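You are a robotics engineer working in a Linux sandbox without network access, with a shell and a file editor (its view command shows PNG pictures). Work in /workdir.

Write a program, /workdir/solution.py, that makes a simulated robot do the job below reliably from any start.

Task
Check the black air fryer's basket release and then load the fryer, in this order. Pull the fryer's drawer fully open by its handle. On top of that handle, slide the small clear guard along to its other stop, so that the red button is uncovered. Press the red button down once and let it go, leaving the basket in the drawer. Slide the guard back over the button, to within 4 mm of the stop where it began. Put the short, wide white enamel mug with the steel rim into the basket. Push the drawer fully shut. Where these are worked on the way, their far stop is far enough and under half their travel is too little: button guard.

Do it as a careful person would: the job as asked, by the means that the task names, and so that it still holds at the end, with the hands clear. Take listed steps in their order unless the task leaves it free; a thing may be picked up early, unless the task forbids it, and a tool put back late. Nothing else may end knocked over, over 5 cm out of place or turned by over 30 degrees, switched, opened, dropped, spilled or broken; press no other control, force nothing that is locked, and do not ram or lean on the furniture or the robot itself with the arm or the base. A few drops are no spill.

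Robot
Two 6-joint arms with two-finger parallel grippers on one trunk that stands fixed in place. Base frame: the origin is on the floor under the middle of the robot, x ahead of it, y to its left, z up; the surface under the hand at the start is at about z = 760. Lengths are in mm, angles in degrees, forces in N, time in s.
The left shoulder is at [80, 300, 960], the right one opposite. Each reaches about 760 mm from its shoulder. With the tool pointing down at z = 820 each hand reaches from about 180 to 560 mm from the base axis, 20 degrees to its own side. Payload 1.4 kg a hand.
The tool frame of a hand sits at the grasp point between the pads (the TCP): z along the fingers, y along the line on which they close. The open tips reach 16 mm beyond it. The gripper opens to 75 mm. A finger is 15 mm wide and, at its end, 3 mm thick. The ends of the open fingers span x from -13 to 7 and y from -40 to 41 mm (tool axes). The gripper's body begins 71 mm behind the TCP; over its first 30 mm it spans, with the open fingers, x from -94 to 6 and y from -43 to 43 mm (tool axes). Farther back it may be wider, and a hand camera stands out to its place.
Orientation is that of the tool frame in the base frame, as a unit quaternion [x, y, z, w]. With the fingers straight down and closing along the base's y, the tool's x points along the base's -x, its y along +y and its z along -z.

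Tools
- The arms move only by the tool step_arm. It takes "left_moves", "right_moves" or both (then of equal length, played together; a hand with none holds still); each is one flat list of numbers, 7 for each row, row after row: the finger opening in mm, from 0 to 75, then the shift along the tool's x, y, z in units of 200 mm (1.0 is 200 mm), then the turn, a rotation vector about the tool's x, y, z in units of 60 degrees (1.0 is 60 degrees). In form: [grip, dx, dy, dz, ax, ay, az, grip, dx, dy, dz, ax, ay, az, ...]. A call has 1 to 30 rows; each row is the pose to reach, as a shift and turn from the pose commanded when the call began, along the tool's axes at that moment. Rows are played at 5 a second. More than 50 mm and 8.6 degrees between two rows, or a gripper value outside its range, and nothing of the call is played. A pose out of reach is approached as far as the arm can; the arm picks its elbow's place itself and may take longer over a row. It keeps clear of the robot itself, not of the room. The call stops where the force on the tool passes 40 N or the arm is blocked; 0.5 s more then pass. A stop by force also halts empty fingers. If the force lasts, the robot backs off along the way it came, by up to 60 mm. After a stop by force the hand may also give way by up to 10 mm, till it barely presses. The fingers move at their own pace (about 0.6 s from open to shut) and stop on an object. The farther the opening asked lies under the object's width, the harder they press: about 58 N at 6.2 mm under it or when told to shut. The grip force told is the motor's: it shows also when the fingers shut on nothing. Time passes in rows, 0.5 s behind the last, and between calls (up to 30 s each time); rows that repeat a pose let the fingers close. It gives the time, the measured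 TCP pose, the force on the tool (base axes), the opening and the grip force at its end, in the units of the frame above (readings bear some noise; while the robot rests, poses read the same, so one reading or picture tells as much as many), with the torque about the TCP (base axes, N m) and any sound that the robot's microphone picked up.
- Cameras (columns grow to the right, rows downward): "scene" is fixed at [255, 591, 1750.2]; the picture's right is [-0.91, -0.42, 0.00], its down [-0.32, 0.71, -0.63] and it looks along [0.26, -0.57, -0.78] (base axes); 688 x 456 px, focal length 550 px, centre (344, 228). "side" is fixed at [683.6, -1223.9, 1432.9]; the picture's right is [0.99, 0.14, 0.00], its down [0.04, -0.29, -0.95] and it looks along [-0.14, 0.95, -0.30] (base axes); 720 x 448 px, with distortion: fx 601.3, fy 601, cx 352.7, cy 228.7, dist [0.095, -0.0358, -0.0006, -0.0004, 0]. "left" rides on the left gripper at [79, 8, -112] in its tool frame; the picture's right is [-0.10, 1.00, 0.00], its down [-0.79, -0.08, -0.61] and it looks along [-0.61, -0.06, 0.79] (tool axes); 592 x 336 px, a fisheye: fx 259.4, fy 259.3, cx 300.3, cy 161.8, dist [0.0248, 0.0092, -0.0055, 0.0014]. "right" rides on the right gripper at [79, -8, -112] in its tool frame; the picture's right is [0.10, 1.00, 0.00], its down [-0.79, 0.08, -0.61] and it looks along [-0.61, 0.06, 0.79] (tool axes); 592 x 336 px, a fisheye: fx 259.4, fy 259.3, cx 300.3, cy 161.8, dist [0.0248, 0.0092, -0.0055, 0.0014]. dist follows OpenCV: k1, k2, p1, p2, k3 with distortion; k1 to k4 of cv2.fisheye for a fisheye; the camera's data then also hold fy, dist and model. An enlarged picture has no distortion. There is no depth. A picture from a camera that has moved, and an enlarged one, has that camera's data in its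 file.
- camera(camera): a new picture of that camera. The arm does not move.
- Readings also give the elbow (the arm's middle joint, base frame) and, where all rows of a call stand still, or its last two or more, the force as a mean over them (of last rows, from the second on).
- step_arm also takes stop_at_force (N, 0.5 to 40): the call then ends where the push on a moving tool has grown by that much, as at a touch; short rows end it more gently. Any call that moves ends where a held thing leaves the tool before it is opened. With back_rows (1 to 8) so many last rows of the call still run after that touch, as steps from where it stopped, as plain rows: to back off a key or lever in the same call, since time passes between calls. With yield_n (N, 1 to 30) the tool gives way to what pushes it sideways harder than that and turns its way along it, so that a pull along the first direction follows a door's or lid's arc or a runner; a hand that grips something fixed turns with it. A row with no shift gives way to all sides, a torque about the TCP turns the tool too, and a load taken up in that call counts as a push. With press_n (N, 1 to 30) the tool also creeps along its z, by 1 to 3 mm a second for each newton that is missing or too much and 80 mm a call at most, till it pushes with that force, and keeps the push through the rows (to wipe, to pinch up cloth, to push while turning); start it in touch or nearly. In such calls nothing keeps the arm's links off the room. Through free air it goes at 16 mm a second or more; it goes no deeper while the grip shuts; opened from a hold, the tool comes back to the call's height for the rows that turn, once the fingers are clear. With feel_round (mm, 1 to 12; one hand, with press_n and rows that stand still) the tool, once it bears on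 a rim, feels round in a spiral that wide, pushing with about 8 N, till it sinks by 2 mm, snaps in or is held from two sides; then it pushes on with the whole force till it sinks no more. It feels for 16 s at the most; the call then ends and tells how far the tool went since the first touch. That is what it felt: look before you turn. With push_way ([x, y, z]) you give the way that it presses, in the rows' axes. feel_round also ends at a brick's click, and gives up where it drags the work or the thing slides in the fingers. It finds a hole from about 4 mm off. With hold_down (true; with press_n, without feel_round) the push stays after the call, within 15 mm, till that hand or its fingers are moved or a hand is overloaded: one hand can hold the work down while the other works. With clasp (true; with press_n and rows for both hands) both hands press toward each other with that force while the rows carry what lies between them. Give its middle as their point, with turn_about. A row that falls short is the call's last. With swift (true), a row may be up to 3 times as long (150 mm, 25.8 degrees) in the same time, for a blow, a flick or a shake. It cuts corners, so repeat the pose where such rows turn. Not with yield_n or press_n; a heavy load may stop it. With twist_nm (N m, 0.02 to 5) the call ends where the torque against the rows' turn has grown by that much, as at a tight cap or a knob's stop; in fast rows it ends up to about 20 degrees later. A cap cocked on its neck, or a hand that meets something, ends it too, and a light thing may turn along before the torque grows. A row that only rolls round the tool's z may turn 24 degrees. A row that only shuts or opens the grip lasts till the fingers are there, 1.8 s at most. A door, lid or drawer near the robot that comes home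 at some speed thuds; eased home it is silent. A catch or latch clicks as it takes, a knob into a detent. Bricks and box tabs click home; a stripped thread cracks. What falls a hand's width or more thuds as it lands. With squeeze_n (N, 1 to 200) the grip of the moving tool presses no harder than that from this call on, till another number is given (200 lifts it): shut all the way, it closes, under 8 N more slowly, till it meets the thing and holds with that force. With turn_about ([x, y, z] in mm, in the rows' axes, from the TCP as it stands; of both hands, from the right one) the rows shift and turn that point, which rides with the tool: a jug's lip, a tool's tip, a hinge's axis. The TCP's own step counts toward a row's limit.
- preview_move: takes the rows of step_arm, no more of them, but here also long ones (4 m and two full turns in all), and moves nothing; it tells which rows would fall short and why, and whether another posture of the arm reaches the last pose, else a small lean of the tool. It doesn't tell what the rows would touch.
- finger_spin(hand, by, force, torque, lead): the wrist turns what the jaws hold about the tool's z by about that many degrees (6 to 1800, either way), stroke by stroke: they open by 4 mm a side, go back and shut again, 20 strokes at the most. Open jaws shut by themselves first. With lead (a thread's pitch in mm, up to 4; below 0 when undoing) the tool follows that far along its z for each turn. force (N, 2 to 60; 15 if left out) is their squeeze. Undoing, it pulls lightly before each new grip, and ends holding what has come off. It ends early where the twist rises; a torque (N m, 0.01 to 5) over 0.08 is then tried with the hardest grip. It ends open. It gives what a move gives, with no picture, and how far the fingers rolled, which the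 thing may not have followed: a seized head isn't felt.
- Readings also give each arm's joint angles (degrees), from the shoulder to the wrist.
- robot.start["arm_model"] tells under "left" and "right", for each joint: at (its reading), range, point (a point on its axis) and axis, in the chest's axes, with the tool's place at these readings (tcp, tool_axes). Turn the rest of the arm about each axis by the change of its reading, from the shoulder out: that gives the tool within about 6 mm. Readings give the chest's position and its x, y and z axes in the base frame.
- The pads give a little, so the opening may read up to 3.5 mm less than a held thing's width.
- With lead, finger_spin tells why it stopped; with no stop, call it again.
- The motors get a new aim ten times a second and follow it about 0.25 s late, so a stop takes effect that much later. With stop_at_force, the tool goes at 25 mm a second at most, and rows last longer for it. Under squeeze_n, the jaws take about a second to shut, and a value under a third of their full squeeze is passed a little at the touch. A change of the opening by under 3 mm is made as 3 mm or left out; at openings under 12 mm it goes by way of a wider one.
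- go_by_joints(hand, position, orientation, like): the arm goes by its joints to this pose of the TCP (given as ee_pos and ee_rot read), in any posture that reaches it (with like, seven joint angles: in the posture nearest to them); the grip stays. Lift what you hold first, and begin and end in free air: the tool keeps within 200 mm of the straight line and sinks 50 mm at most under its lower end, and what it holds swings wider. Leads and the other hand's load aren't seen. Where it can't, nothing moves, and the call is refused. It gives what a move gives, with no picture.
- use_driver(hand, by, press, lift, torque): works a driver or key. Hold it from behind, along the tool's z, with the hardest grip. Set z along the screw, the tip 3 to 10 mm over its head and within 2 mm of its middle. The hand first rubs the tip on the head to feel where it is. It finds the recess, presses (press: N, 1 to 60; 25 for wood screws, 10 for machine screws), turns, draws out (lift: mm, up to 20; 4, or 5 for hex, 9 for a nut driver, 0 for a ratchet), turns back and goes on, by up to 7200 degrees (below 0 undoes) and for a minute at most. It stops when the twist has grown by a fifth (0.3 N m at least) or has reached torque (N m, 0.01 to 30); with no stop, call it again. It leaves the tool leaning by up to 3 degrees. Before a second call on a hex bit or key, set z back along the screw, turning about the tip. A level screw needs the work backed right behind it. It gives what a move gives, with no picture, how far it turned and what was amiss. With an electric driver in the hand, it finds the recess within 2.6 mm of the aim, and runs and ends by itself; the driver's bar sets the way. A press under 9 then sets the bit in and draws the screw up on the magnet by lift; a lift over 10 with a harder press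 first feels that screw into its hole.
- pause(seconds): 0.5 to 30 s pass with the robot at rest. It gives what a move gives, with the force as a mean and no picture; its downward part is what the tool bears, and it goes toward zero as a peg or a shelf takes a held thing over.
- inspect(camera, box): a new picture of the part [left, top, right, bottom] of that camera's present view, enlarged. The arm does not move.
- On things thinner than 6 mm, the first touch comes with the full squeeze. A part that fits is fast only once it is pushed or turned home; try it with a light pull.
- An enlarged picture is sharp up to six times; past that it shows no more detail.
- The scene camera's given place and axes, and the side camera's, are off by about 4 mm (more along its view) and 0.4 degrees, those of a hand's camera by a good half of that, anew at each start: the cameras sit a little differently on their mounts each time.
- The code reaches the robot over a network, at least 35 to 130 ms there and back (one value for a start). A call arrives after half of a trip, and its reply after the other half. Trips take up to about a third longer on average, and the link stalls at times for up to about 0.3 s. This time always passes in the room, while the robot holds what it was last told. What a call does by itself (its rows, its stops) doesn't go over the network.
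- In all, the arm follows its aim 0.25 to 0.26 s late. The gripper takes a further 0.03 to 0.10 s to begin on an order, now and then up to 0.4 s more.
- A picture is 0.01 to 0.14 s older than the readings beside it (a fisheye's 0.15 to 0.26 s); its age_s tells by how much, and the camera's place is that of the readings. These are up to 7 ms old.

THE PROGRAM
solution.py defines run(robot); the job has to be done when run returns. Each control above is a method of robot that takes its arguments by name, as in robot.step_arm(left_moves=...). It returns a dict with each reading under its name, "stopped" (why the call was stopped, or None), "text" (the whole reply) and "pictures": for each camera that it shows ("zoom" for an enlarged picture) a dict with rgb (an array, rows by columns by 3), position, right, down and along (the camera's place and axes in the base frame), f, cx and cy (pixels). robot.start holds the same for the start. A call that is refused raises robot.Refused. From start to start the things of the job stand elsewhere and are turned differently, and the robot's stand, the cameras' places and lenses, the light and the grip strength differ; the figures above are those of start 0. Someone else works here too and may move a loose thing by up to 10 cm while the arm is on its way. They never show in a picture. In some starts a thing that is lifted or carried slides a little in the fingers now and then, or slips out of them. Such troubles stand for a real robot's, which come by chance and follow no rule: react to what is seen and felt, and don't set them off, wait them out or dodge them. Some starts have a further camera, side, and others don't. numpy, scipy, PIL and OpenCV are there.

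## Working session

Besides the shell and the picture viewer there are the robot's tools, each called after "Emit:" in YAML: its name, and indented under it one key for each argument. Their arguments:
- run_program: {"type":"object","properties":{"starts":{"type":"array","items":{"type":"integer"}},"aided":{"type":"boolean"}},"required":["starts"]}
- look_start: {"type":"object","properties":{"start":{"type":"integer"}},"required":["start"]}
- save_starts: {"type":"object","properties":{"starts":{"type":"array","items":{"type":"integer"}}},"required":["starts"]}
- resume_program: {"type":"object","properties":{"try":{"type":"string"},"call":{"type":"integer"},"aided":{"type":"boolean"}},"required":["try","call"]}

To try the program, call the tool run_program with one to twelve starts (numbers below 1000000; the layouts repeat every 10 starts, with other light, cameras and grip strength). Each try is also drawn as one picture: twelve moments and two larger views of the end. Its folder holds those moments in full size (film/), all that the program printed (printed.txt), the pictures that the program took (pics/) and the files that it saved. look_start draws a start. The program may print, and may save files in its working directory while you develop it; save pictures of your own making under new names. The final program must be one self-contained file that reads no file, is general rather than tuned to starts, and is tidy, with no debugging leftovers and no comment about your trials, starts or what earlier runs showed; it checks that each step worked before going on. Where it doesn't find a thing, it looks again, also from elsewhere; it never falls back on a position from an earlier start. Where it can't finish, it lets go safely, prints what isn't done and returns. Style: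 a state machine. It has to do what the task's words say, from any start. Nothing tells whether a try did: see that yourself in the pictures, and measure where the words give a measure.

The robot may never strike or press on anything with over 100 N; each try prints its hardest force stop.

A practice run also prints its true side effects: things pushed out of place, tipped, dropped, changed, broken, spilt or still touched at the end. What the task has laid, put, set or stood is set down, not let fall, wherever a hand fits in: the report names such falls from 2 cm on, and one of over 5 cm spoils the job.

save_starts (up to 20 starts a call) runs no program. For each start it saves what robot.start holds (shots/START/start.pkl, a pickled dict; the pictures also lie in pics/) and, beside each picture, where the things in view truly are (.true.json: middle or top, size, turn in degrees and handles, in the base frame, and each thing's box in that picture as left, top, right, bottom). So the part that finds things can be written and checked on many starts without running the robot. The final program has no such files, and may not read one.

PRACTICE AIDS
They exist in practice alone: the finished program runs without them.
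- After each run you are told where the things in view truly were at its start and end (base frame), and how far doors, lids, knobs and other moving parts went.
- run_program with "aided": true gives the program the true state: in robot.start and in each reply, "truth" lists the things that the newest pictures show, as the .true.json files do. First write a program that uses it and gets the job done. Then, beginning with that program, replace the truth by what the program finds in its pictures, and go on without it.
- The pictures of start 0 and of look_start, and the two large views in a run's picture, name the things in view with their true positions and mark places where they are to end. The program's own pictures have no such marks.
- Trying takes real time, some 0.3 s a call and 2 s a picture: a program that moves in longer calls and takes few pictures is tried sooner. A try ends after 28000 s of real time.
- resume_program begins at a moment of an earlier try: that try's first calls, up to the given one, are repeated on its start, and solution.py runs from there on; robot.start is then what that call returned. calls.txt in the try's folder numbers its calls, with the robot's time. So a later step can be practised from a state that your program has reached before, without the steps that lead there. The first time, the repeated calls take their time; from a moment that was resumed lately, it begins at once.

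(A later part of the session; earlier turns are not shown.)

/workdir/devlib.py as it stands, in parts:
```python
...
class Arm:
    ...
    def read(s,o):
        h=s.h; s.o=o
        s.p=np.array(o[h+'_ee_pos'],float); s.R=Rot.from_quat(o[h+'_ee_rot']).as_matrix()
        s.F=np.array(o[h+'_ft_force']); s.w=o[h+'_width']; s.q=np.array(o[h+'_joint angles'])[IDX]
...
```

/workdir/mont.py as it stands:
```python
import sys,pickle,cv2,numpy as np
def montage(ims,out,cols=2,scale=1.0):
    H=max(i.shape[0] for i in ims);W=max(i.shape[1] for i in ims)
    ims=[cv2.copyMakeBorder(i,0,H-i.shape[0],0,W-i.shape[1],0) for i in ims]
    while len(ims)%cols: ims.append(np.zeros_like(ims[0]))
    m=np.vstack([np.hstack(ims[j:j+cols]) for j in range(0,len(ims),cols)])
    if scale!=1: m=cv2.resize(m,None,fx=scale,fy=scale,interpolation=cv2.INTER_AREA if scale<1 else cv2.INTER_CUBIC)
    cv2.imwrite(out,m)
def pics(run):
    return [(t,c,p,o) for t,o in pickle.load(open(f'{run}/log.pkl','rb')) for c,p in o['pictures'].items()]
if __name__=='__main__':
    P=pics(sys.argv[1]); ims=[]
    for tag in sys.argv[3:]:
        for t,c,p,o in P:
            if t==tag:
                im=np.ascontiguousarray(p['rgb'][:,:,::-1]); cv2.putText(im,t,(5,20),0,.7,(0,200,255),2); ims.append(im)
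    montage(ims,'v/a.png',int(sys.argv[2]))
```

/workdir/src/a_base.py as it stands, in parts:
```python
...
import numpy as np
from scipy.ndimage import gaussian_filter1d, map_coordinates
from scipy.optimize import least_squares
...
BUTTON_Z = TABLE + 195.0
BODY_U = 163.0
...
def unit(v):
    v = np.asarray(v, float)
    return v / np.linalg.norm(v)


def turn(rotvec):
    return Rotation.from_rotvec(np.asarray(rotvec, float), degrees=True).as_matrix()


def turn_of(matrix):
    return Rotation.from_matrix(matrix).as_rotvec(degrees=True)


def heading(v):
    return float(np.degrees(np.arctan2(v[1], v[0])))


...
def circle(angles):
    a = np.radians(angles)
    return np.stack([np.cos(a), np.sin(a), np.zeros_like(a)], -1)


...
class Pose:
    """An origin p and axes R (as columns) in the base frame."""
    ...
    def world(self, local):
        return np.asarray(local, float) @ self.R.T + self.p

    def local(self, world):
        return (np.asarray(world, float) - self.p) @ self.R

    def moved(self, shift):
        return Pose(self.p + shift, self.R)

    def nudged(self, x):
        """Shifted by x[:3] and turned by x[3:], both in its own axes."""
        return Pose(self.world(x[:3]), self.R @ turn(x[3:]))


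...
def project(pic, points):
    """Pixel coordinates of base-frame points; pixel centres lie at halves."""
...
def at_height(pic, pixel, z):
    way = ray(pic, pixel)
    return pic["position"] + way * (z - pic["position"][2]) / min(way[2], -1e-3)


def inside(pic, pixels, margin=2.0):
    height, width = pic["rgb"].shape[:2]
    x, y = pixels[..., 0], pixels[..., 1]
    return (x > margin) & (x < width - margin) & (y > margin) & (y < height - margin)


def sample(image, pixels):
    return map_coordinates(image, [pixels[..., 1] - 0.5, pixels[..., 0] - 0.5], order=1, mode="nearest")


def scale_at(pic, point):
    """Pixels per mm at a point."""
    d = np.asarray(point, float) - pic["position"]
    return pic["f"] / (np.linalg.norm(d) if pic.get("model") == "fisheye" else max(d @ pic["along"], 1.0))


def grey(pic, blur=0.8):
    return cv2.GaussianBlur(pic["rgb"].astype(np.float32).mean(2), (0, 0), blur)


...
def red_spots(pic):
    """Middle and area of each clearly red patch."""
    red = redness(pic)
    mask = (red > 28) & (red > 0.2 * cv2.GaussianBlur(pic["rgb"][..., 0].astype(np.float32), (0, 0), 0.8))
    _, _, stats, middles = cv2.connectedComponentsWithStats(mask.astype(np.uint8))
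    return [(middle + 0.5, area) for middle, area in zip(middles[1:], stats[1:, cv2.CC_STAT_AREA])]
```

```bash
cd /workdir && cat > src/b_handle.py <<'E'

# ---------------------------------------------------------------- seeing the handle

def edge(start, end, outward, count, radius=0.0, red=False):
    """Samples on a straight edge that is brighter, or redder, on its inner side.

    A sample holds its place, its direction, the way outward, the radius by
    which the edge is rounded, and the layer in which it shows.
    """
    places = np.linspace(start, end, count)
    rest = np.r_[unit(np.subtract(end, start)), outward, radius, red]
    return np.c_[places, np.tile(rest, (count, 1))]


def handle_edges():
    """The edges of the button, its frame and the chrome strip, in the fryer's axes."""
    edges = [edge([-17.65, -13, -4.2], [-17.65, 13, -4.2], [-1, 0, -0.5], 12, 0.6),
             edge([-24.7, -11, -8.1], [-24.7, 11, -8.1], [1, 0, 1], 12)]
    for s in (-1, 1):
        edges += [edge([-11, 18 * s, -4.2], [2, 18 * s, -4.2], [0, s, 0], 8, 0.6),
                  edge([-25.7, 14.2 * s, -8.9], [-30.6, 14.2 * s, -14.9], [0, s, 0], 5),
                  edge([-31.6, 14.2 * s, -16.5], [-36.5, 14.2 * s, -26.6], [0, s, 0], 5)]
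    return np.vstack(edges)


def button_edges():
    sides = [edge([-4, 9.5 * s, -2], [4, 9.5 * s, -2], [0, s, 0.3], 6, 2.0, red=True) for s in (-1, 1)]
    return np.vstack(sides + [edge([5.6, -7, -2], [5.6, 7, -2], [1, 0, 1], 10, 2.0, red=True)])


def catch_edges(shift=0.0):
    """The edges of the pale plate that the button draws back from the basket's rim."""
    far = 63.3 - shift
    sides = [edge([far - 10, 10.5 * s, -11], [far - 2, 10.5 * s, -11], [0, s, 0], 5) for s in (-1, 1)]
    return np.vstack(sides + [edge([far, -9, -11], [far, 9, -11], [1, 0, 1], 10)])


def edge_layers(pic):
    rgb = cv2.GaussianBlur(pic["rgb"].astype(np.float32), (0, 0), 0.8)
    return rgb.mean(2), 1.5 * np.clip(rgb[..., 0] - rgb[..., 1:].mean(2), 0, 65)


def lay(pic, edges, pose):
    """Where the edge samples show in a picture, and their outward normals there."""
    places = pose.world(edges[:, :3])
    at = project(pic, places)
    along = project(pic, places + edges[:, 3:6] @ pose.R.T) - at
    outward = project(pic, places + edges[:, 6:9] @ pose.R.T) - at
    normals = along[:, ::-1] * [1, -1] / (np.linalg.norm(along, axis=1, keepdims=True) + 1e-9)
    normals *= np.sign((normals * outward).sum(1, keepdims=True))
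    return at + normals * edges[:, 9:10] * scale_at(pic, pose.p), normals


def layered(layers, edges, pixels):
    red = edges[:, 10].reshape((-1,) + (1,) * (pixels.ndim - 2)) > 0
    return np.where(red, sample(layers[1], pixels), sample(layers[0], pixels))


def seek(layers, edges, at, normals, reach):
    """The steepest drop along each normal, and how far it is to be trusted."""
    steps = np.arange(-reach - 1, reach + 1.01, 0.5)
    values = layered(layers, edges, at[:, None] + steps[:, None] * normals[:, None])
    drop = -np.gradient(gaussian_filter1d(values, 1, axis=1), 0.5, axis=1)
    best, rows = drop[:, 1:-1].argmax(1) + 1, np.arange(len(at))
    before, peak, after = drop[rows, best - 1], drop[rows, best], drop[rows, best + 1]
    fine = np.clip(0.5 * (before - after) / (before - 2 * peak + after - 1e-9), -0.5, 0.5)
    return at + normals * (steps[best] + 0.5 * fine)[:, None], np.clip((peak - 2) / 8, 0, 1)


def search_edges(pic, layers, edges, pose, slack):
    """The pose near the given one, up to slack mm across the view, at which most edges show."""
    scale = scale_at(pic, pose.p)
    stride = max(1.0, 0.35 * scale)
    smooth = [cv2.GaussianBlur(layer, (0, 0), stride) for layer in layers]
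    steps = np.arange(-slack * scale, slack * scale + 0.1, stride)
    shifts = np.stack(np.meshgrid(steps, steps), -1).reshape(-1, 2)
    view = pose.p - pic["position"]
    best = -np.inf, pose
    for depth in np.arange(0.88, 1.13, 0.03):
        for roll in (-6, -3, 0, 3, 6):
            tried = Pose(pic["position"] + depth * view, turn(roll * unit(view)) @ pose.R)
            at, normals = lay(pic, edges, tried)
            pixels, across = at[:, None] + shifts, stride * normals[:, None]
            drop = layered(smooth, edges, pixels - across) - layered(smooth, edges, pixels + across)
            scores = np.tanh(drop / 20).sum(0) - 0.3 * abs(roll) - 20 * abs(depth - 1)
            if scores.max() > best[0]:
                way = ray(pic, project(pic, tried.p) + shifts[scores.argmax()])
                best = scores.max(), Pose(pic["position"] + way * depth * np.linalg.norm(view), tried.R)
    return best[1]


def fit_edges(pic, edges, pose, slack=4.0):
    """The pose at which the edges fit the picture, and the share of them that does."""
    layers = edge_layers(pic)
    axes = pose.R
    pose = search_edges(pic, layers, edges, pose, slack)
    for reach in (8, 5, 3):
        found, trust = seek(layers, edges, *lay(pic, edges, pose), reach)

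        def misses(x):
            at, normals = lay(pic, edges, pose.nudged(x))
            return trust * ((at - found) * normals).sum(1)

        fit = least_squares(lambda x: np.r_[misses(x), turn_of(axes.T @ pose.nudged(x).R) / 3],
                            np.zeros(6), loss="soft_l1" if reach > 5 else "cauchy")
        share = np.mean(trust * (np.abs(misses(fit.x)) < 1.5))
        pose = pose.nudged(fit.x)
    return pose, share


def onto_button(pic, pose, within):
    """The pose moved across the view onto the red patch that looks most like the button."""
    scale = scale_at(pic, pose.p)
    middle = pose.world([0, 0, -2.5])
    expected = project(pic, middle)
    spots = [(np.linalg.norm(at - expected) / scale + 8 * abs(np.log(area / (200 * scale ** 2))), at)
             for at, area in red_spots(pic) if 25 < area / scale ** 2 < 700]
    spots = [spot for spot in spots if np.linalg.norm(spot[1] - expected) < within * scale]
    if not spots:
        return None
    way = ray(pic, min(spots, key=lambda spot: spot[0])[1])
    return pose.moved(pic["position"] + way * np.linalg.norm(middle - pic["position"]) - middle)
E
cat > dv.py <<'E'
import glob,pickle,sys,json,time
for _f in sorted(glob.glob('/workdir/src/[a-y]_*.py')): exec(compile(open(_f).read(),_f,'exec'))
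from mont import montage,pics
np.set_printoptions(precision=2,suppress=True,linewidth=200)
F35=turn([0,0,35])
BTN=[[629,69],[629,119],[629,169],[579,119],[579,119],[579,69],[579,119],[629,119],[579,119],[629,169]]
MUGS=[(286,-230,-27),(459,-97,42),(281,-230,-98),(331,-221,35),(354,-318,98),(380,-175,117),(343,-131,21),(409,-181,-108),(243,-164,146),(392,-163,-159)]
def mugtrue(i):
    x,y,a=MUGS[i%10]; a=np.radians(a); return np.array([x-14.5*np.cos(a),y-14.5*np.sin(a)])
def starts():
    for i in sorted(int(d.split('/')[-1]) for d in glob.glob('/workdir/shots/*')):
        yield i,pickle.load(open(f'/workdir/shots/{i}/start.pkl','rb'))
def bgr(p): return np.ascontiguousarray(p['rgb'][:,:,::-1]).copy()
def dots(im,px,c=(0,255,0),r=1):
    for q in np.atleast_2d(px):
        if np.all(np.abs(q)<1e4): cv2.circle(im,(int(q[0]),int(q[1])),r,c,-1)
    return im
def label(im,t): cv2.putText(im,str(t),(5,20),0,.6,(0,200,255),2); return im
E
cat > t_handle.py <<'E'
from dv import *
rng=np.random.default_rng(0); ims=[]
for r,b,tags in(('004_start3',[579,119,955],'v1z v2z g1z g2z g3z g4z'),('006_start2',[629,169,955],'v2z shut0z g3z pinchz slidz open0z prez'),('006_start5',[579,69,955],'v2z shut0z g3z open0z prez shut1z')):
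    for t,c,p,o in pics('runs/'+r):
        if t not in tags.split(): continue
        op=t[0]!='v'; B=Pose(np.array(b)-235*op*F35[:,0],F35)
        E=np.vstack([handle_edges(),button_edges()]+([catch_edges()] if op else []))
        res=[]
        for k in range(4):
            g=B.nudged(np.r_[rng.normal(0,6,3),rng.normal(0,1.5,3)]); t0=time.time()
            g=onto_button(p,g,60)
            if g is None: print('none'); continue
            P,sh=fit_edges(p,E,g); res.append(np.r_[B.local(P.p),turn_of(B.R.T@P.R),sh])
        res=np.array(res); print(r,t,np.median(res,0),np.ptp(res,axis=0),round(time.time()-t0,2))
        if t in('v1z','v2z','slidz','prez'): ims.append(label(dots(bgr(p),lay(p,E,P)[0],r=2),t))
montage(ims[:6],'v/a.png',3,.75)
E
python3 t_handle.py
```

```text
004_start3 v1z [ 4.83 -3.25 -0.56  3.6  -1.3  -3.13  0.82] [0.01 0.   0.   0.02 0.01 0.01 0.  ] 0.23
004_start3 v2z [ 5.01 -0.03  1.01  4.22 -1.72 -2.23  0.83] [0.08 0.01 0.03 0.01 0.02 0.   0.01] 0.34
004_start3 g1z [ 3.59 -1.01 -2.66  3.59 -0.59 -3.4   0.96] [0.01 0.   0.   0.04 0.   0.03 0.01] 0.4
004_start3 g2z [ 1.88  0.91 -3.22  2.47 -0.97 -4.18  0.81] [0.   0.   0.   0.01 0.   0.   0.  ] 0.31
004_start3 g3z [ 3.84 -1.38  1.03  2.64 -0.34 -4.17  0.67] [0.22 0.22 0.49 0.86 0.16 1.04 0.06] 0.35
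004_start3 g4z [ 4.75 -4.21  1.35 -1.06  1.76 -4.52  0.52] [ 2.12  5.73 13.27  7.51  6.2   0.81  0.08] 0.42
006_start2 v2z [-17.4    1.    14.66  -1.48  -1.67  -1.38   0.73] [43.48  4.88  2.81  1.58  3.92  2.76  0.25] 0.33
006_start2 shut0z [ 6.1  -0.69  6.36 -1.75 -2.18 -0.43  0.98] [0. 0. 0. 0. 0. 0. 0.] 0.38
006_start2 g3z [ 5.78  0.89  6.47 -1.74 -2.05 -0.41  1.  ] [0. 0. 0. 0. 0. 0. 0.] 0.38
006_start2 pinchz [ 5.27  1.09  6.49 -1.85 -1.97 -0.39  0.84] [0.02 0.   0.02 0.09 0.09 0.08 0.02] 0.39
006_start2 slidz [ 4.62 -0.87  7.76 -2.36 -1.2  -1.51  0.36] [25.29 13.02 16.16  3.97  1.79  6.89  0.43] 0.39
006_start2 open0z [ 6.37 -1.08  6.27 -1.82 -2.2  -0.44  0.99] [0.   0.   0.   0.01 0.   0.   0.  ] 0.32
006_start2 prez [ 5.44  0.32  6.24 -1.84 -1.96 -0.42  0.85] [0.03 0.01 0.03 0.08 0.05 0.07 0.02] 0.31
006_start5 v2z [65.57  4.92 17.54  2.75 -2.75  1.48  0.57] [79.74  0.89  1.79  1.34  3.4   3.02  0.27] 0.29
006_start5 shut0z [-1.93  4.83  9.36  1.55 -3.42 -1.63  0.88] [0.   0.   0.   0.01 0.   0.   0.  ] 0.3
006_start5 g3z [-2.9   5.65  9.6   1.57 -3.39 -1.45  0.98] [0. 0. 0. 0. 0. 0. 0.] 0.3
006_start5 open0z [-1.83  5.    9.14  1.61 -3.27 -1.46  0.93] [0.   0.   0.   0.01 0.   0.   0.  ] 0.36
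006_start5 prez [-2.79  4.51  8.91  1.49 -3.15 -1.54  0.8 ] [0.   0.   0.   0.01 0.01 0.01 0.  ] 0.39
006_start5 shut1z [-1.85  5.29  9.36  1.63 -3.48 -1.54  0.95] [0.   0.   0.   0.01 0.   0.   0.  ] 0.38
```

View /workdir/v/a.png

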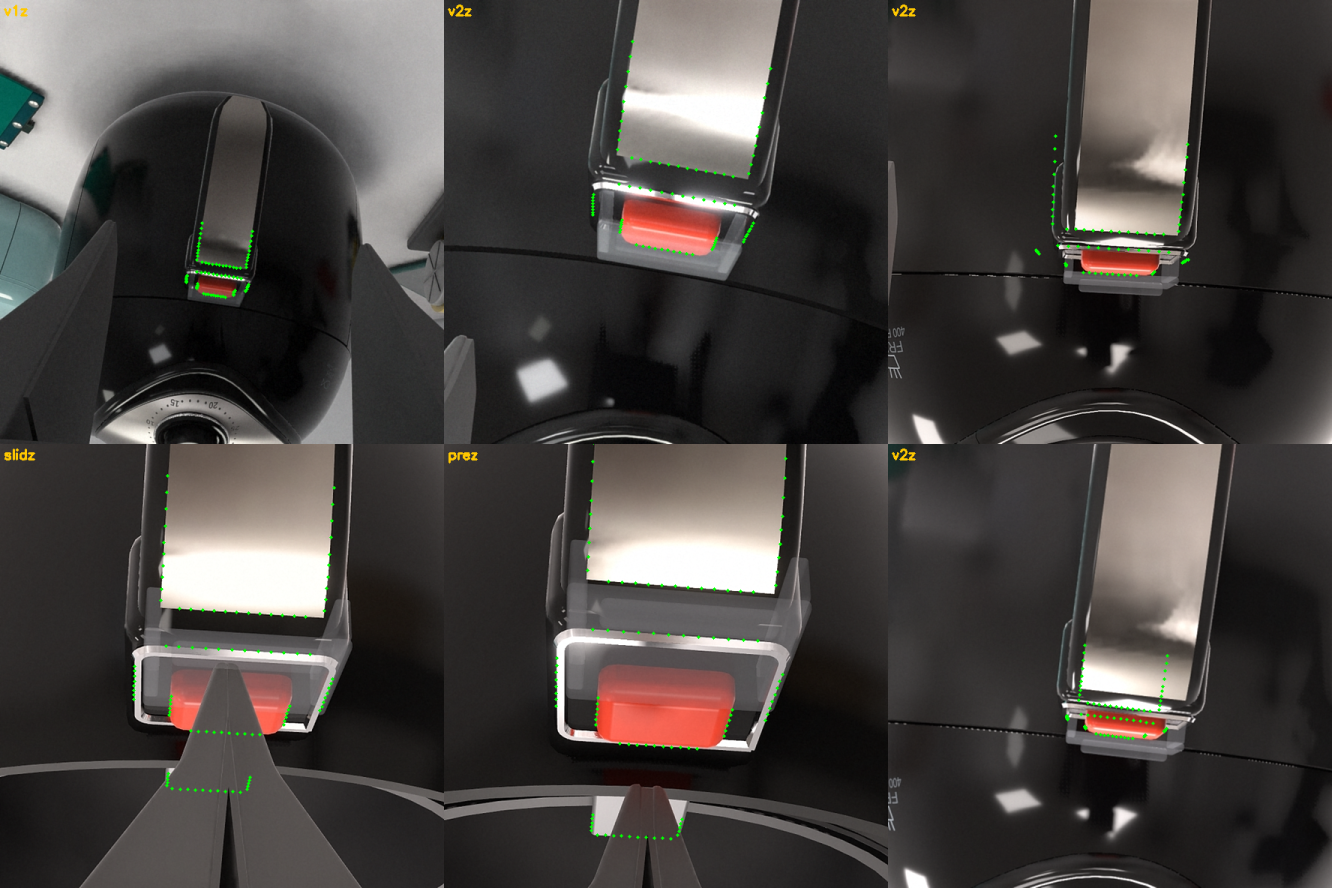

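```bash
cd /workdir && cat > src/c_find.py <<'E'

# ---------------------------------------------------------------- finding the fryer

BODY_PROFILE = np.array([(785, 125), (820, 141), (870, 139), (930, 138), (980, 129),
                         (1020, 102), (1050, 48), (1062, 5)], float)


def body_outline(pic, middle):
    """Pixels round the fryer body's silhouette, and the outward normals there."""
    rim = circle(np.arange(0, 360, 10.0))
    points = np.vstack([np.r_[middle[:2], z] + radius * rim for z, radius in BODY_PROFILE])
    pixels = project(pic, points)
    normals = circle(np.arange(0, 360, 6.0))[:, :2]
    return pixels[(pixels @ normals.T).argmax(0)], normals


def outline_score(pic, light, middle):
    """How much of that silhouette is a step from dark to bright, from 0 to 1."""
    at, normals = body_outline(pic, middle)
    across = max(1.5, 5 * scale_at(pic, middle)) * normals
    step = sample(light, at + across) - sample(light, at - across)
    return np.mean(np.clip(step, 0, 1) * inside(pic, at))


def find_fryer(pic, drawn=0.0):
    """The button's pose, from a red patch with the black body behind it, or None."""
    light = np.log(grey(pic) + 15)
    best = 0.2, None
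    for pixel, area in red_spots(pic):
        button = at_height(pic, pixel, BUTTON_Z - 1.5) + 1.5 * UP
        size = area / scale_at(pic, button) ** 2
        if not (250 < button[0] < 900 and abs(button[1]) < 600 and 25 < size < 800):
            continue
        for yaw in np.arange(-80, 81, 2.0):
            for extra in (-8, -4, 0, 4, 8):
                middle = button + (BODY_U + drawn + extra) * circle(yaw)
                score = outline_score(pic, light, middle)
                if score > best[0]:
                    best = score, button, middle
    if best[1] is None:
        return None
    _, button, middle = best
    for step in (2.0, 1.0, 0.5):
        tried = [middle + [x, y, 0] for x in step * np.arange(-2, 3) for y in step * np.arange(-2, 3)]
        middle = max(tried, key=lambda place: outline_score(pic, light, place))
    print('   ', round(best[0],2), round(np.linalg.norm(middle-button),1),end=' ')
    return Pose(button, turn([0, 0, heading(middle - button)]))
E
cat > t_fryer.py <<'E'
from dv import *
for i,s in starts():
    print(i,end=' ')
    for c in ('scene','side'):
        t0=time.time(); P=find_fryer(s['pictures'][c])
        print(None if P is None else (np.r_[P.p[:2]-BTN[i%10],heading(P.R[:,0])-35].round(1)),end=' | ')
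    print()
E
python3 t_fryer.py
```

```text
0     0.31 164.3 [-0.8 -9.4 -3.9] |     0.44 169.2 [-4.4 -8.1  1.4] | 
1     0.41 168.2 [-4.   0.5  0.7] |     0.39 160.9 [-0.9  6.2  4.4] | 
2     0.3 173.6 [  6.9 -13.5  -3.5] |     0.35 155.9 [1.4 7.7 1.4] | 
3     0.46 159.4 [-1.1  1.2  0.9] |     0.4 175.6 [ -2.7 -10.5   6.8] | 
4     0.39 163.0 [-3.9 -4.8  3. ] |     0.39 163.5 [-1.  12.2 -3.7] | 
5     0.47 154.6 [ 0.5  3.1 -3.6] | None | 
6     0.33 167.3 [-8.2  5.3 -2.9] |     0.39 163.5 [2.6 3.4 5.8] | 
7     0.41 160.0 [ 11.4 -22.7   3.2] |     0.46 165.4 [  1.8 -19.    5.4] | 
8     0.5 160.7 [-2.6  5.8  3.2] |     0.34 161.4 [1.1 3.1 2.5] | 
9     0.54 160.4 [-5.6 -4.9  2. ] |     0.45 153.4 [ 7.2  8.5 16.5] | 
10     0.41 165.4 [ -3.1 -11.1   4.3] |     0.43 169.3 [ 2.4 -4.4  0.8] | 
11     0.42 165.8 [ 6.4 -7.1  4.2] |     0.54 169.0 [-10.4   3.9   6.5] | 
12     0.32 168.4 [  1.4 -12.1  -3.5] |     0.49 176.1 [-0.3 -7.2  8.6] | 
13     0.35 153.3 [-1.4  0.4 -4.6] |     0.4 159.7 [13.4 -7.1 19. ] | 
14     0.4 166.3 [  3.4 -14.4  -0.4] |     0.43 158.7 [ 4.  -2.9  4.6] | 
15     0.36 155.0 [-15.3  10.2  -5. ] | None | 
16     0.3 172.1 [ 5.  -4.2 -1.6] |     0.4 161.1 [  6.7 -12.4   6. ] | 
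17     0.31 163.3 [ 3.5  2.3 -2.9] |     0.39 163.8 [ 1.2 -3.9  4.8] | 
18     0.44 161.0 [-4.8  1.1  0.7] |     0.42 167.6 [  5.5 -16.2  -0.1] | 
19     0.35 161.2 [-1.8  6.1 -2.4] | None | 
20     0.41 164.1 [-11.1   3.6  -1.7] |     0.41 166.4 [ 6.  -8.9  4.5] | 
21     0.39 163.9 [-5.4 -1.   5.6] |     0.39 163.8 [  3.6 -20.1  -1.2] | 
22     0.33 167.1 [ 3.2  0.9 -1.2] |     0.48 174.2 [  4.1 -34.2  11.3] | 
23     0.39 149.1 [ 4.1 -3.9 -8.8] |     0.37 162.4 [ 2.1 -5.   8. ] | 
24     0.3 157.4 [ 3.3 -0.5  8.3] |     0.36 155.8 [-7.5 20.  -4.5] | 
25     0.41 159.8 [ 1.1 -2.   4.5] |     0.33 168.6 [  1.2 -11.6   4.6] | 
26     0.48 162.5 [-0.6 -2.   4.2] |     0.47 163.7 [-1.5 -2.  -0.3] | 
27     0.33 166.9 [-3.9 -5.2  1.2] |     0.45 164.8 [ 2.8 -7.3  9.1] | 
28     0.36 164.6 [ 0.6 -7.8  3.6] |     0.53 175.6 [4.6 5.3 6.8] | 
29     0.37 159.5 [-3.5  1.1  3.5] |     0.54 173.5 [-2.4  0.2  6.5] | 
30     0.45 160.6 [ 6.1 -6.2  3.7] |     0.43 167.2 [-0.3 -4.2  4.5] | 
31     0.33 150.5 [ 3.9  5.9 -3.8] |     0.49 171.4 [ 1.5 -1.9 11.8] | 
32     0.38 172.2 [ 0.3 18.4  1.5] |     0.42 175.6 [ 8.1 -5.5  6.8] | 
33     0.33 173.8 [1.3 5.  4.2] |     0.47 171.0 [-0.8 -7.  11. ] | 
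34     0.38 167.5 [-3.2 10.5  2.7] |     0.34 158.2 [5.5 4.8 2.3] | 
35     0.32 157.8 [-1.2 -3.9 -3.4] |     0.54 167.6 [ 2.1 -5.6  8. ] | 
36     0.4 166.0 [ 1.7 -1.5 -2.6] |     0.44 158.8 [-28.5  46.1 -16.6] | 
37     0.41 164.5 [3.1 7.  4.6] |     0.51 174.0 [ 3.7 -4.6  8.6] | 
38     0.38 166.9 [ 4.9  0.7 -1.4] |     0.39 175.5 [-55.5  97.3 -33.4] | 
39     0.38 171.0 [ 2.9 -6.8  2.2] |     0.44 163.3 [2.2 5.1 5.1] | 
40     0.37 171.3 [9.6 8.9 2. ] | None | 
41     0.43 158.6 [-6.5  9.3 -3.9] | None | 
42     0.38 165.1 [ 7.7 -3.8  3.3] | None | 
43     0.37 162.8 [  3.3 -12.5   3.5] |     0.41 162.1 [  4.6 -20.8   3.7] | 
44     0.41 155.2 [ 1.7  8.5 -2.2] |     0.47 170.9 [  4.8 -13.   12.3] | 
45     0.26 176.9 [ -3.6 -11.9   4.4] |     0.41 156.5 [  7.4 -15.3   6.8] | 
46     0.46 166.3 [-6.1 -5.1  3.9] |     0.39 164.8 [ 0.1 -6.9 -3.6] | 
47     0.47 152.2 [ 2.6 -9.1  0.2] |     0.42 160.1 [ 5.2 -8.5  6.3] | 
48     0.34 166.5 [  1.9 -24.1  -1.9] |     0.48 175.8 [-4.8 30.9  8.7] | 
49     0.31 168.1 [-7.1 -3.6 -3. ] |     0.41 163.0 [ 1.9 -3.4  5. ] | 
50     0.37 161.3 [ 4.  -0.8  0.3] |     0.41 154.3 [-2.7  8.1  1. ] | 
51     0.32 169.9 [ 6.1 -3.8 -4. ] |     0.52 164.7 [-6.9  3.8  6.1] | 
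52     0.37 169.9 [ 3.1 -7.6  1.9] |     0.41 162.7 [10.4 -9.1  1.7] | 
53     0.27 161.5 [ -7.5 -10.4  -2.9] | None | 
54     0.37 169.8 [6.9 7.8 0.5] |     0.45 162.0 [ 0.5 -7.7  6.9] | 
55     0.28 168.4 [  3.3 -24.8   4.2] |     0.36 163.3 [-0.7  2.7  5.1] | 
56     0.44 165.7 [ 6.3 -0.2  4.7] |     0.33 172.3 [ 3.5 -4.6  4.2] | 
57     0.3 173.2 [ 2.   8.9 -1.1] |     0.5 169.0 [ 0.2 -0.9  5.5] | 
58     0.43 173.6 [12.1 -4.3 -1.2] |     0.49 172.5 [ -1.1 -15.    6.6] | 
59     0.43 163.6 [ 7.3 -8.9  4.1] | None | 
60     0.23 177.7 [-5.6 -3.3  3.2] |     0.43 159.8 [14.4 -9.3  6.5] | 
61     0.28 152.6 [  6.3 -12.2 -63.8] |     0.49 164.0 [  5.8 -13.6   5.2] | 
62     0.39 158.7 [ 0.2 -5.9 -4.1] |     0.4 176.7 [-5.8 12.7  6.4] | 
63     0.38 164.4 [-11.3  -3.5  -2.8] |     0.4 152.9 [-0.8 25.1 -4.3] | 
64     0.38 163.6 [ -0.9 -13.9   4.1] |     0.39 162.8 [ 0.2 -6.4  6.1] | 
65     0.34 165.5 [ 4.2  1.8 -2.1] | None | 
66     0.32 167.5 [-1.   2.7  0.7] |     0.47 160.1 [16.5 -8.8  8.6] | 
67     0.32 163.8 [-1.1 -3.  -1.8] |     0.42 152.4 [-3.  14.8 -1. ] | 
68     0.42 155.5 [-5.4  5.  -2. ] |     0.4 154.7 [  6.1 -40.1   4.9] | 
69     0.41 153.5 [-0.9  3.4 -6. ] |     0.5 165.3 [5.1 0.3 4.6] | 
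70     0.31 160.4 [ -2.2 -17.4   5.6] |     0.45 165.8 [ 1.7 -7.2 -0.2] | 
71     0.34 153.3 [ 4.4  4.6 -1.3] |     0.49 166.7 [  1.5 -17.2   4.9] | 
72     0.42 171.1 [3.3 9.4 0.8] |     0.29 169.3 [ -7.8 -27.9   3.7] | 
73     0.51 159.6 [ 3.6 -2.4  3.3] | None | 
74     0.4 173.3 [ 11.7 -27.8   1.8] |     0.41 162.9 [ 5.8 -4.7  5.2] | 
75     0.26 165.0 [-3.  -6.  -3.8] |     0.55 169.9 [  6.6 -17.8   9.9] | 
76     0.37 155.5 [-4.9  6.7 -4.7] |     0.43 162.4 [ 2.6 -5.1  4.5] | 
77     0.51 159.2 [ 0.4 -4.3  0.5] |     0.47 166.7 [ 15.9 -14.2   8.9] | 
78     0.38 164.6 [-13.5   6.   -0. ] |     0.3 161.2 [ -3.6 -21.8   3. ] | 
79     0.33 160.9 [-12.   -0.1  -3.2] |     0.49 164.3 [ 15.6 -11.3   6.2] | 
```

```bash
cd /workdir && cat > t_f2.py <<'E'
from dv import *
ims=[]
for i,s in starts():
    if i not in (0,1,2,5,23,24,45,61): continue
    for c in ('scene',) if i not in (0,) else ('scene','side'):
        p=s['pictures'][c]; b=np.r_[BTN[i%10],955.]; m=b+163*F35[:,0]
        at,n=body_outline(p,m); cx,cy=project(p,np.r_[m[:2],900]); r=190*scale_at(p,m); k=460/(2*r)
        M=np.array([[k,0,230-k*(cx-.5)],[0,k,230-k*(cy-.5)]]); im=cv2.warpAffine(bgr(p),M,(460,460),flags=cv2.INTER_CUBIC)
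        dots(im,(at-[cx,cy])*k+230); dots(im,(project(p,b)-[cx,cy])*k+230,(255,255,0),2); ims.append(label(im,i))
montage(ims,'v/a.png',3)
E
python3 t_f2.py
```

```text
(no output)
```

View /workdir/v/a.png

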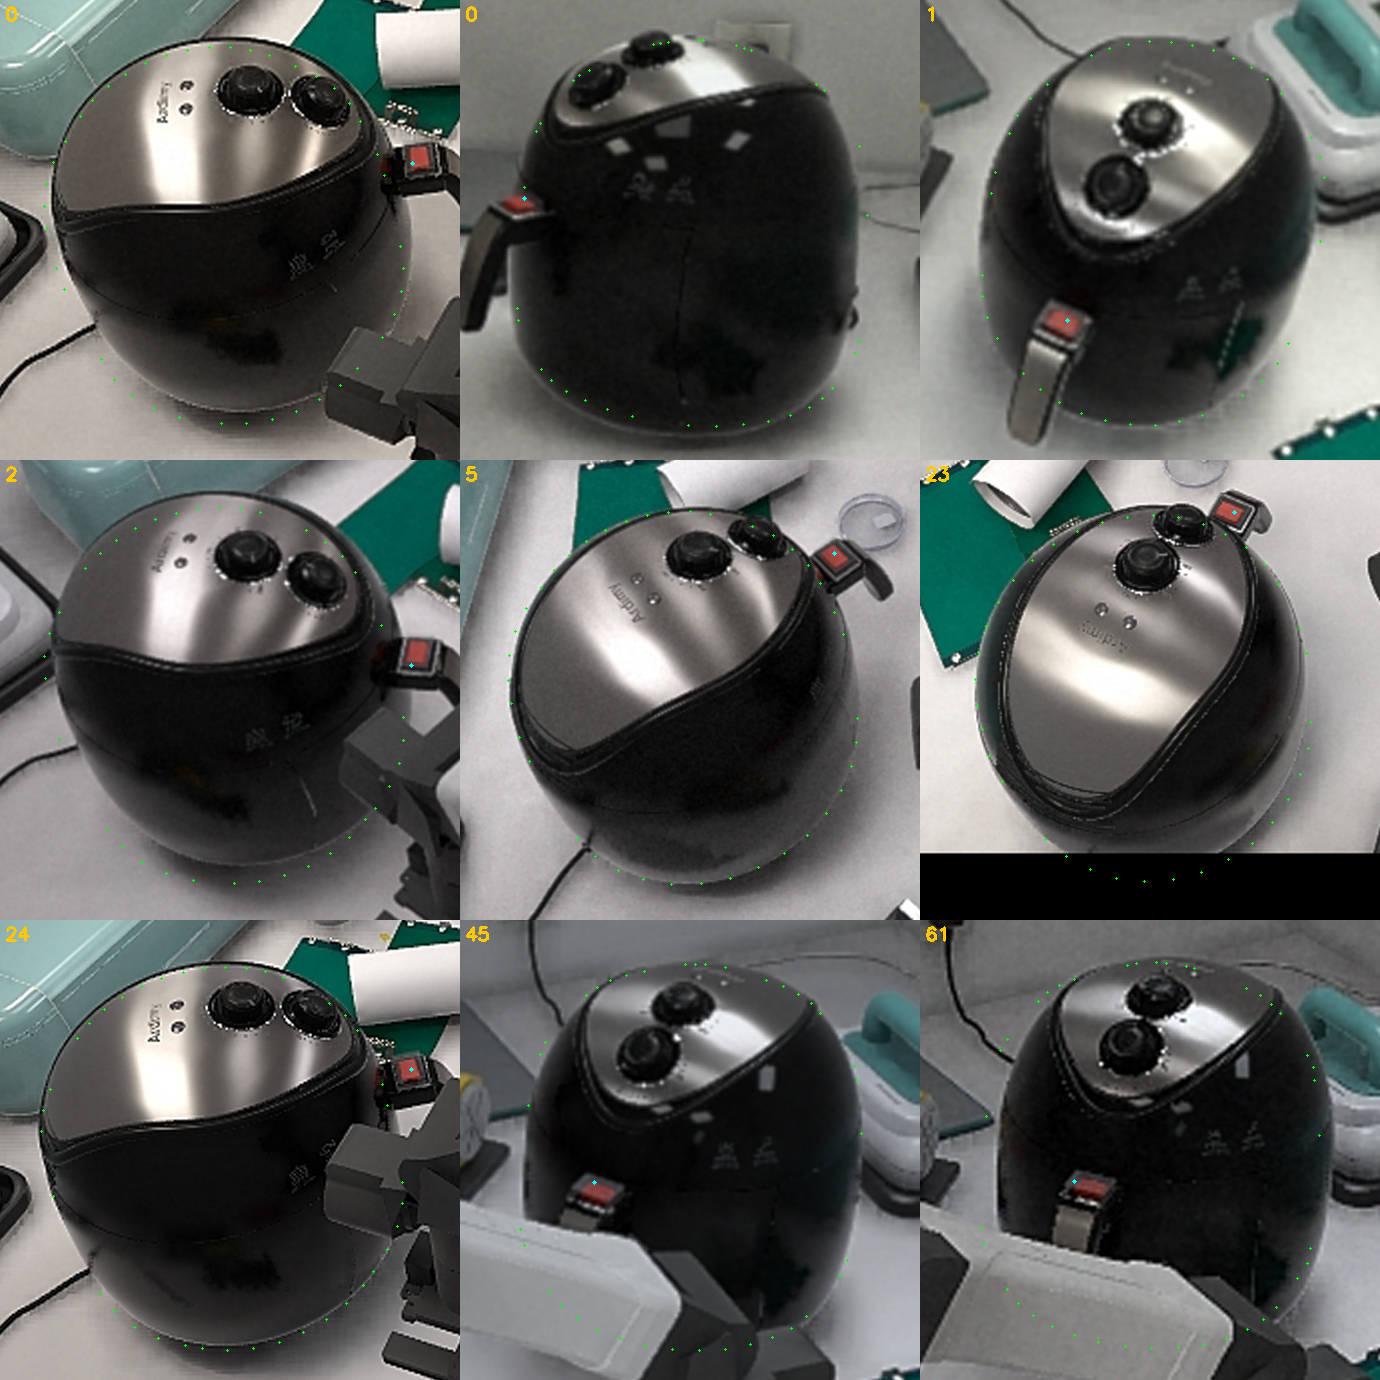

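```bash
cd /workdir && cat > t_f3.py <<'E'
from dv import *
ZS=np.array([765,785,820,870,930,980,1020,1045,1060.]); R0=np.array([80,112,130,136,136,129,104,68,25.])
A=np.arange(0,360,5.); N=circle(np.arange(0,360,5.))[:,:2]
from scipy.interpolate import PchipInterpolator
ZZ=np.linspace(765,1060,40)
def outline(p,b,th,yaw=35):
    r=PchipInterpolator(ZS,th[:9])(ZZ); c=circle(A)
    P=np.concatenate([np.c_[th[9]+th[11]*(z-930)/100+rr*c[:,0],rr*th[10]*c[:,1],np.full(len(A),z-955)] for z,rr in zip(ZZ,r)])
    px=project(p,P@turn([0,0,yaw]).T+b); return px[(px@N.T).argmax(0)]
D=[]
for i,s in starts():
    for c in ('scene','side'):
        p=s['pictures'][c]; b=np.r_[BTN[i%10],955.]; e=project(p,b-1.5*UP)
        sp=[(np.linalg.norm(a-e),a,ar) for a,ar in red_spots(p)]
        if not sp: continue
        d,a,ar=min(sp,key=lambda t:t[0])
        if d>14: continue
        D.append((p,b,a-e,np.log(grey(p)+15)*40,i,c))
print(len(D))
th=np.r_[R0,163,1,0]; E=np.zeros((len(N),11))
for reach in (5,3,2.5):
    S=[]
    for p,b,sh,L,i,c in D:
        at=outline(p,b,th)+sh; f,w=seek((-L,-L),E,at,N,reach); S.append((f,w*inside(p,at)))
    def res(t): return np.concatenate([w*((outline(p,b,t)+sh-f)*N).sum(1) for (p,b,sh,L,i,c),(f,w) in zip(D,S)]+[(t[:9]-R0)*.05])
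    r=least_squares(res,th,loss='cauchy',max_nfev=6,x_scale=np.r_[np.ones(10),.01,1]); th=r.x; print(th,np.median(np.abs(r.fun[r.fun!=0])))
E
time python3 t_f3.py
```

```text
154
[ 91.04 122.18 136.78 142.09 140.41 129.86 110.18  73.48  26.12 160.4    0.94   0.23] 0.4873527126461004
[ 95.77 122.08 138.03 142.61 141.22 130.32 111.29  78.47  32.1  159.95   0.94  -0.1 ] 0.3752045058316936
[ 96.09 122.23 138.13 142.7  141.34 130.43 111.46  79.65  32.56 159.9    0.94  -0.22] 0.36144956819167295
real	0m34.828s
user	0m34.755s
sys	0m0.748s
```

```bash
cd /workdir && sed -i 's/^BODY_U = .*/BODY_U = 160.0/' src/a_base.py && cat > src/c_find.py <<'E'

# ---------------------------------------------------------------- finding the fryer

def body_points():
    """Points on the fryer's egg-shaped body, in its own axes."""
    profile = PchipInterpolator([-190, -170, -135, -85, -25, 25, 65, 90, 105],
                                [96, 122, 138, 142.7, 141.3, 130.4, 111.5, 79.6, 32.6])
    ring = circle(np.arange(0, 360, 8.0)) * [1, 0.94, 0]
    return np.vstack([[BODY_U, 0, w] + profile(w) * ring for w in np.linspace(-190, 105, 28)])


def find_fryer(pic):
    """The button's pose, from a red patch with the black body behind it, or None."""
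    dark = -40 * np.log(grey(pic) + 15)
    body, normals = body_points(), circle(np.arange(0, 360, 5.0))[:, :2]

    def outline(x):
        pixels = project(pic, Pose([x[0], x[1], BUTTON_Z], turn([0, 0, x[2]])).world(body))
        return pixels[(pixels @ normals.T).argmax(0)]

    def score(x):
        at = outline(x)
        found, trust = steepest(lambda pixels: sample(dark, pixels), at, normals, 4)
        return np.mean(trust * inside(pic, at) * np.exp(-((found - at) ** 2).sum(1) / 8))

    guesses = []
    for pixel, area in red_spots(pic):
        x, y, z = at_height(pic, pixel, BUTTON_Z - 1.5)
        if 250 < x < 900 and abs(y) < 600 and 25 < area / scale_at(pic, [x, y, z]) ** 2 < 800:
            guesses += [np.array([x, y, yaw]) for yaw in np.arange(-80, 81, 2.0)]
    if not guesses:
        return None
    guess = best = max(guesses, key=score)
    for reach in (5, 3):
        at = outline(best)
        found, trust = steepest(lambda pixels: sample(dark, pixels), at, normals, reach)
        trust *= inside(pic, at)
        best = least_squares(lambda x: np.r_[trust * ((outline(x) - found) * normals).sum(1), x[:2] - guess[:2]],
                             best, loss="soft_l1").x
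    print(round(score(best),2),end=' ')
    return Pose([best[0], best[1], BUTTON_Z], turn([0, 0, best[2]])) if score(best) > 0.05 else None
E
python3 - <<'E'
import re
s=open('/workdir/src/b_handle.py').read()
a=s.index('def seek('); b=s.index('def search_edges')
s=s[:a]+s[b:]
s=s.replace("found, trust = seek(layers, edges, *lay(pic, edges, pose), reach)","found, trust = steepest(lambda pixels: layered(layers, edges, pixels), *lay(pic, edges, pose), reach)")
open('/workdir/src/b_handle.py','w').write(s)
s=open('/workdir/src/a_base.py').read()
s=s.replace("from scipy.ndimage","from scipy.interpolate import PchipInterpolator\nfrom scipy.ndimage")
s+='''

def steepest(read, at, normals, reach):
    """The steepest drop in what read gives along each normal, and how far it is to be trusted."""
    steps = np.arange(-reach - 1, reach + 1.01, 0.5)
    values = read(at[:, None] + steps[:, None] * normals[:, None])
    drop = -np.gradient(gaussian_filter1d(values, 1, axis=1), 0.5, axis=1)
    best, rows = drop[:, 1:-1].argmax(1) + 1, np.arange(len(at))
    before, peak, after = drop[rows, best - 1], drop[rows, best], drop[rows, best + 1]
    fine = np.clip(0.5 * (before - after) / (before - 2 * peak + after - 1e-9), -0.5, 0.5)
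    return at + normals * (steps[best] + 0.5 * fine)[:, None], np.clip((peak - 2) / 8, 0, 1)
'''
open('/workdir/src/a_base.py','w').write(s)
E
cat > t_fryer.py <<'E'
from dv import *
for i,s in starts():
    print(i,end=' ')
    for c in ('scene','side'):
        t0=time.time(); P=find_fryer(s['pictures'][c])
        print(None if P is None else (np.r_[P.p[:2]-BTN[i%10],heading(P.R[:,0])-35].round(1)),end=' | ')
    if i%2: print()
E
time python3 t_fryer.py
```

```text
0 0.53 [ 0.4 -8.7 -0.6] | 0.53 [-3.8 -8.1  0.5] | 1 0.63 [-3.9  0.6  1.2] | 0.34 [-0.6  6.5 -0.3] | 
2 0.37 [  9.  -12.7  -0.2] | 0.58 [ 1.6  7.8 -0.6] | 3 0.46 [-2.1  1.  -0.2] | 0.54 [ -2.1 -10.3   0.3] | 
4 0.65 [-4.5 -5.3 -0. ] | 0.7 [-0.8 12.3 -0.7] | 5 0.45 [-1.5  2.3  0.1] | None | 
6 0.33 [-9.7  4.9  0.4] | 0.35 [1.6 3.  0.8] | 7 0.41 [  8.2 -24.   -1.1] | 0.57 [  2.  -19.2   1.6] | 
8 0.5 [-2.7  5.5  1.3] | 0.44 [ 1.1  3.  -1.4] | 9 0.51 [-5.8 -4.7 -0.3] | 0.31 [ 5.6  6.4 15.8] | 
10 0.41 [ -3.3 -11.2   0.3] | 0.7 [ 2.6 -4.4 -0.3] | 11 0.47 [ 6.5 -6.9  0.6] | 0.65 [-10.4   3.9  -0. ] | 
12 0.48 [  2.7 -11.    0.1] | 0.59 [-0.6 -7.2  0.7] | 13 0.39 [-2. -0. -0.] | 0.34 [-20.6  57.2 -24.8] | 
14 0.68 [  2.8 -14.9   0.2] | 0.33 [ 3.4 -3.3  0.1] | 15 0.4 [-13.6  11.3  -1. ] | None | 
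16 0.41 [ 5.2 -3.9  0.5] | 0.33 [  5.6 -13.2   2. ] | 17 0.46 [3.1 2.3 0.5] | 0.35 [ 0.5 -4.3  0.7] | 
18 0.48 [-5.3  1.   0.3] | 0.46 [  5.6 -16.5   0.5] | 19 0.48 [-1.4  6.6  0.3] | None | 
20 0.51 [-11.1   3.9   0.8] | 0.39 [ 5.9 -9.3  0.7] | 21 0.42 [-5.3 -0.9  1.4] | 0.58 [  4.  -20.    0.9] | 
22 0.49 [3.2 1.2 0.3] | 0.58 [  4.7 -34.1   3.4] | 23 0.33 [ 2.8 -4.7  0.8] | 0.32 [-0.3 -5.8  1.5] | 
24 0.43 [ 2.9 -0.6 -0.2] | 0.32 [-12.3  19.7 -11.1] | 25 0.48 [-0.  -2.8  0.8] | 0.57 [  1.7 -11.5   0.3] | 
26 0.46 [-1.5 -2.4 -0.2] | 0.63 [-1.3 -2.1 -0.5] | 27 0.41 [-3.8 -5.3  0.6] | 0.42 [ 1.5 -7.8  1.3] | 
28 0.66 [ 0.4 -8.1  0.2] | 0.5 [ 4.8  5.5 -0.8] | 29 0.37 [-3.4  1.1 -1.5] | 0.53 [-2.5  0.  -0.1] | 
30 0.5 [ 4.6 -7.  -0.4] | 0.55 [-0.4 -4.5 -0.3] | 31 0.38 [3.2 5.4 0.1] | 0.43 [ 0.3 -2.6 -0.1] | 
32 0.65 [ 1.4 19.1  0.4] | 0.72 [ 9.1 -5.2  0.1] | 33 0.48 [1.7 5.2 0.1] | 0.49 [-1.2 -7.6  1. ] | 
34 0.59 [-2.6 10.9 -0.2] | 0.56 [ 5.7  4.8 -1.3] | 35 0.34 [-0.6 -3.6 -0.6] | 0.53 [ 2.1 -5.5  0.5] | 
36 0.53 [ 5.1 -0.7 -0.1] | 0.3 [  5.5 -16.7   2.6] | 37 0.42 [4.3 7.8 1.3] | 0.5 [ 3.4 -4.8 -0.1] | 
38 0.56 [5.8 1.4 0.6] | 0.35 [-5.6  2.4 -0.9] | 39 0.62 [ 3.3 -6.6  0. ] | 0.42 [ 2.5  5.4 -0.8] | 
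40 0.68 [10.2  9.3  1. ] | None | 41 0.49 [-6.3  9.4 -0.5] | None | 
42 0.58 [ 8.3 -3.6 -0.7] | 0.04 None | 43 0.63 [  3.  -12.9  -0.3] | 0.6 [  4.9 -20.7   1. ] | 
44 0.41 [-1.8  7.3  0.8] | 0.55 [  4.1 -13.5   2.3] | 45 0.38 [ -3.5 -11.9   0.4] | 0.25 [  5.3 -16.6   2.8] | 
46 0.48 [-6.2 -5.3 -0.1] | 0.56 [ 0.1 -7.  -0.3] | 47 0.56 [ 2.4 -9.4  1.3] | 0.31 [ 3.9 -9.2  1.9] | 
48 0.58 [  1.7 -24.3  -0.6] | 0.64 [-5.1 30.8 -1.7] | 49 0.41 [-7.4 -3.7 -0. ] | 0.37 [ 1.3 -3.9  0.5] | 
50 0.45 [ 4.4 -0.3  0.1] | 0.37 [-11.2   7.4  -5.4] | 51 0.37 [ 6.7 -3.5  0. ] | 0.46 [-8.4  3.2 -2.1] | 
52 0.65 [ 3.6 -7.2  0.3] | 0.51 [10.6 -9.1  1. ] | 53 0.47 [ -7.3 -10.    0.3] | None | 
54 0.64 [7.6 8.1 1.1] | 0.46 [-0.3 -8.   1.6] | 55 0.49 [  3.3 -24.9   0.4] | 0.31 [-0.3  3.   0.3] | 
56 0.41 [7.7 0.5 1.1] | 0.36 [ 3.6 -4.6 -0.6] | 57 0.41 [2.9 9.6 0.2] | 0.53 [ 0.3 -0.9  0.3] | 
58 0.47 [15.2 -3.6  0.6] | 0.43 [ -0.8 -15.1   1.1] | 59 0.45 [ 6.6 -9.5  0.5] | None | 
60 0.4 [-5.4 -3.2  0.6] | 0.29 [ 12.8 -10.2   1.3] | 61 0.38 [  6.3 -12.    0.4] | 0.43 [  5.6 -13.8   0.7] | 
62 0.37 [ 0.1 -6.1 -0.2] | 0.73 [-5.3 12.9  0.1] | 63 0.51 [-9.  -2.4 -0.2] | 0.24 [-3.2 24.1  5.9] | 
64 0.56 [ -1.1 -14.2   1. ] | 0.34 [-0.9 -6.8  0.8] | 65 0.49 [5.3 2.4 0.4] | None | 
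66 0.44 [-2.4  2.   0.9] | 0.32 [ 14.2 -10.    2.9] | 67 0.46 [-2.2 -3.5  0.5] | 0.26 [-6.  13.3  6.7] | 
68 0.42 [-5.9  4.8 -0.8] | 0.62 [  9.3 -39.6   3.9] | 69 0.4 [-1.9  2.6  0.6] | 0.52 [ 4.8  0.1 -0.5] | 
70 0.31 [ -3.7 -19.3   1.5] | 0.64 [ 2.  -7.2 -0.3] | 71 0.37 [3.5 4.  0.6] | 0.47 [  1.6 -17.3   1.2] | 
72 0.72 [3.9 9.9 0.9] | 0.42 [ -8.5 -28.5   1.1] | 73 0.52 [ 3.2 -2.8  0.9] | 0.02 None | 
74 0.68 [ 11.9 -27.7   0.6] | 0.31 [ 5.1 -5.2 -0.3] | 75 0.43 [-1.3 -5.4 -0.2] | 0.49 [  6.7 -17.7   2.2] | 
76 0.28 [-4.1  7.  -2.9] | 0.31 [ 2.  -5.6  0.5] | 77 0.47 [-0.7 -4.4  0.5] | 0.4 [ 15.  -14.7   2.5] | 
78 0.47 [-14.6   5.9   0.9] | 0.53 [ -3.7 -22.1   0.1] | 79 0.48 [-12.4  -0.1   0.1] | 0.44 [ 14.8 -11.8   0.9] | 
real	0m14.918s
user	0m14.552s
sys	0m0.432s
```

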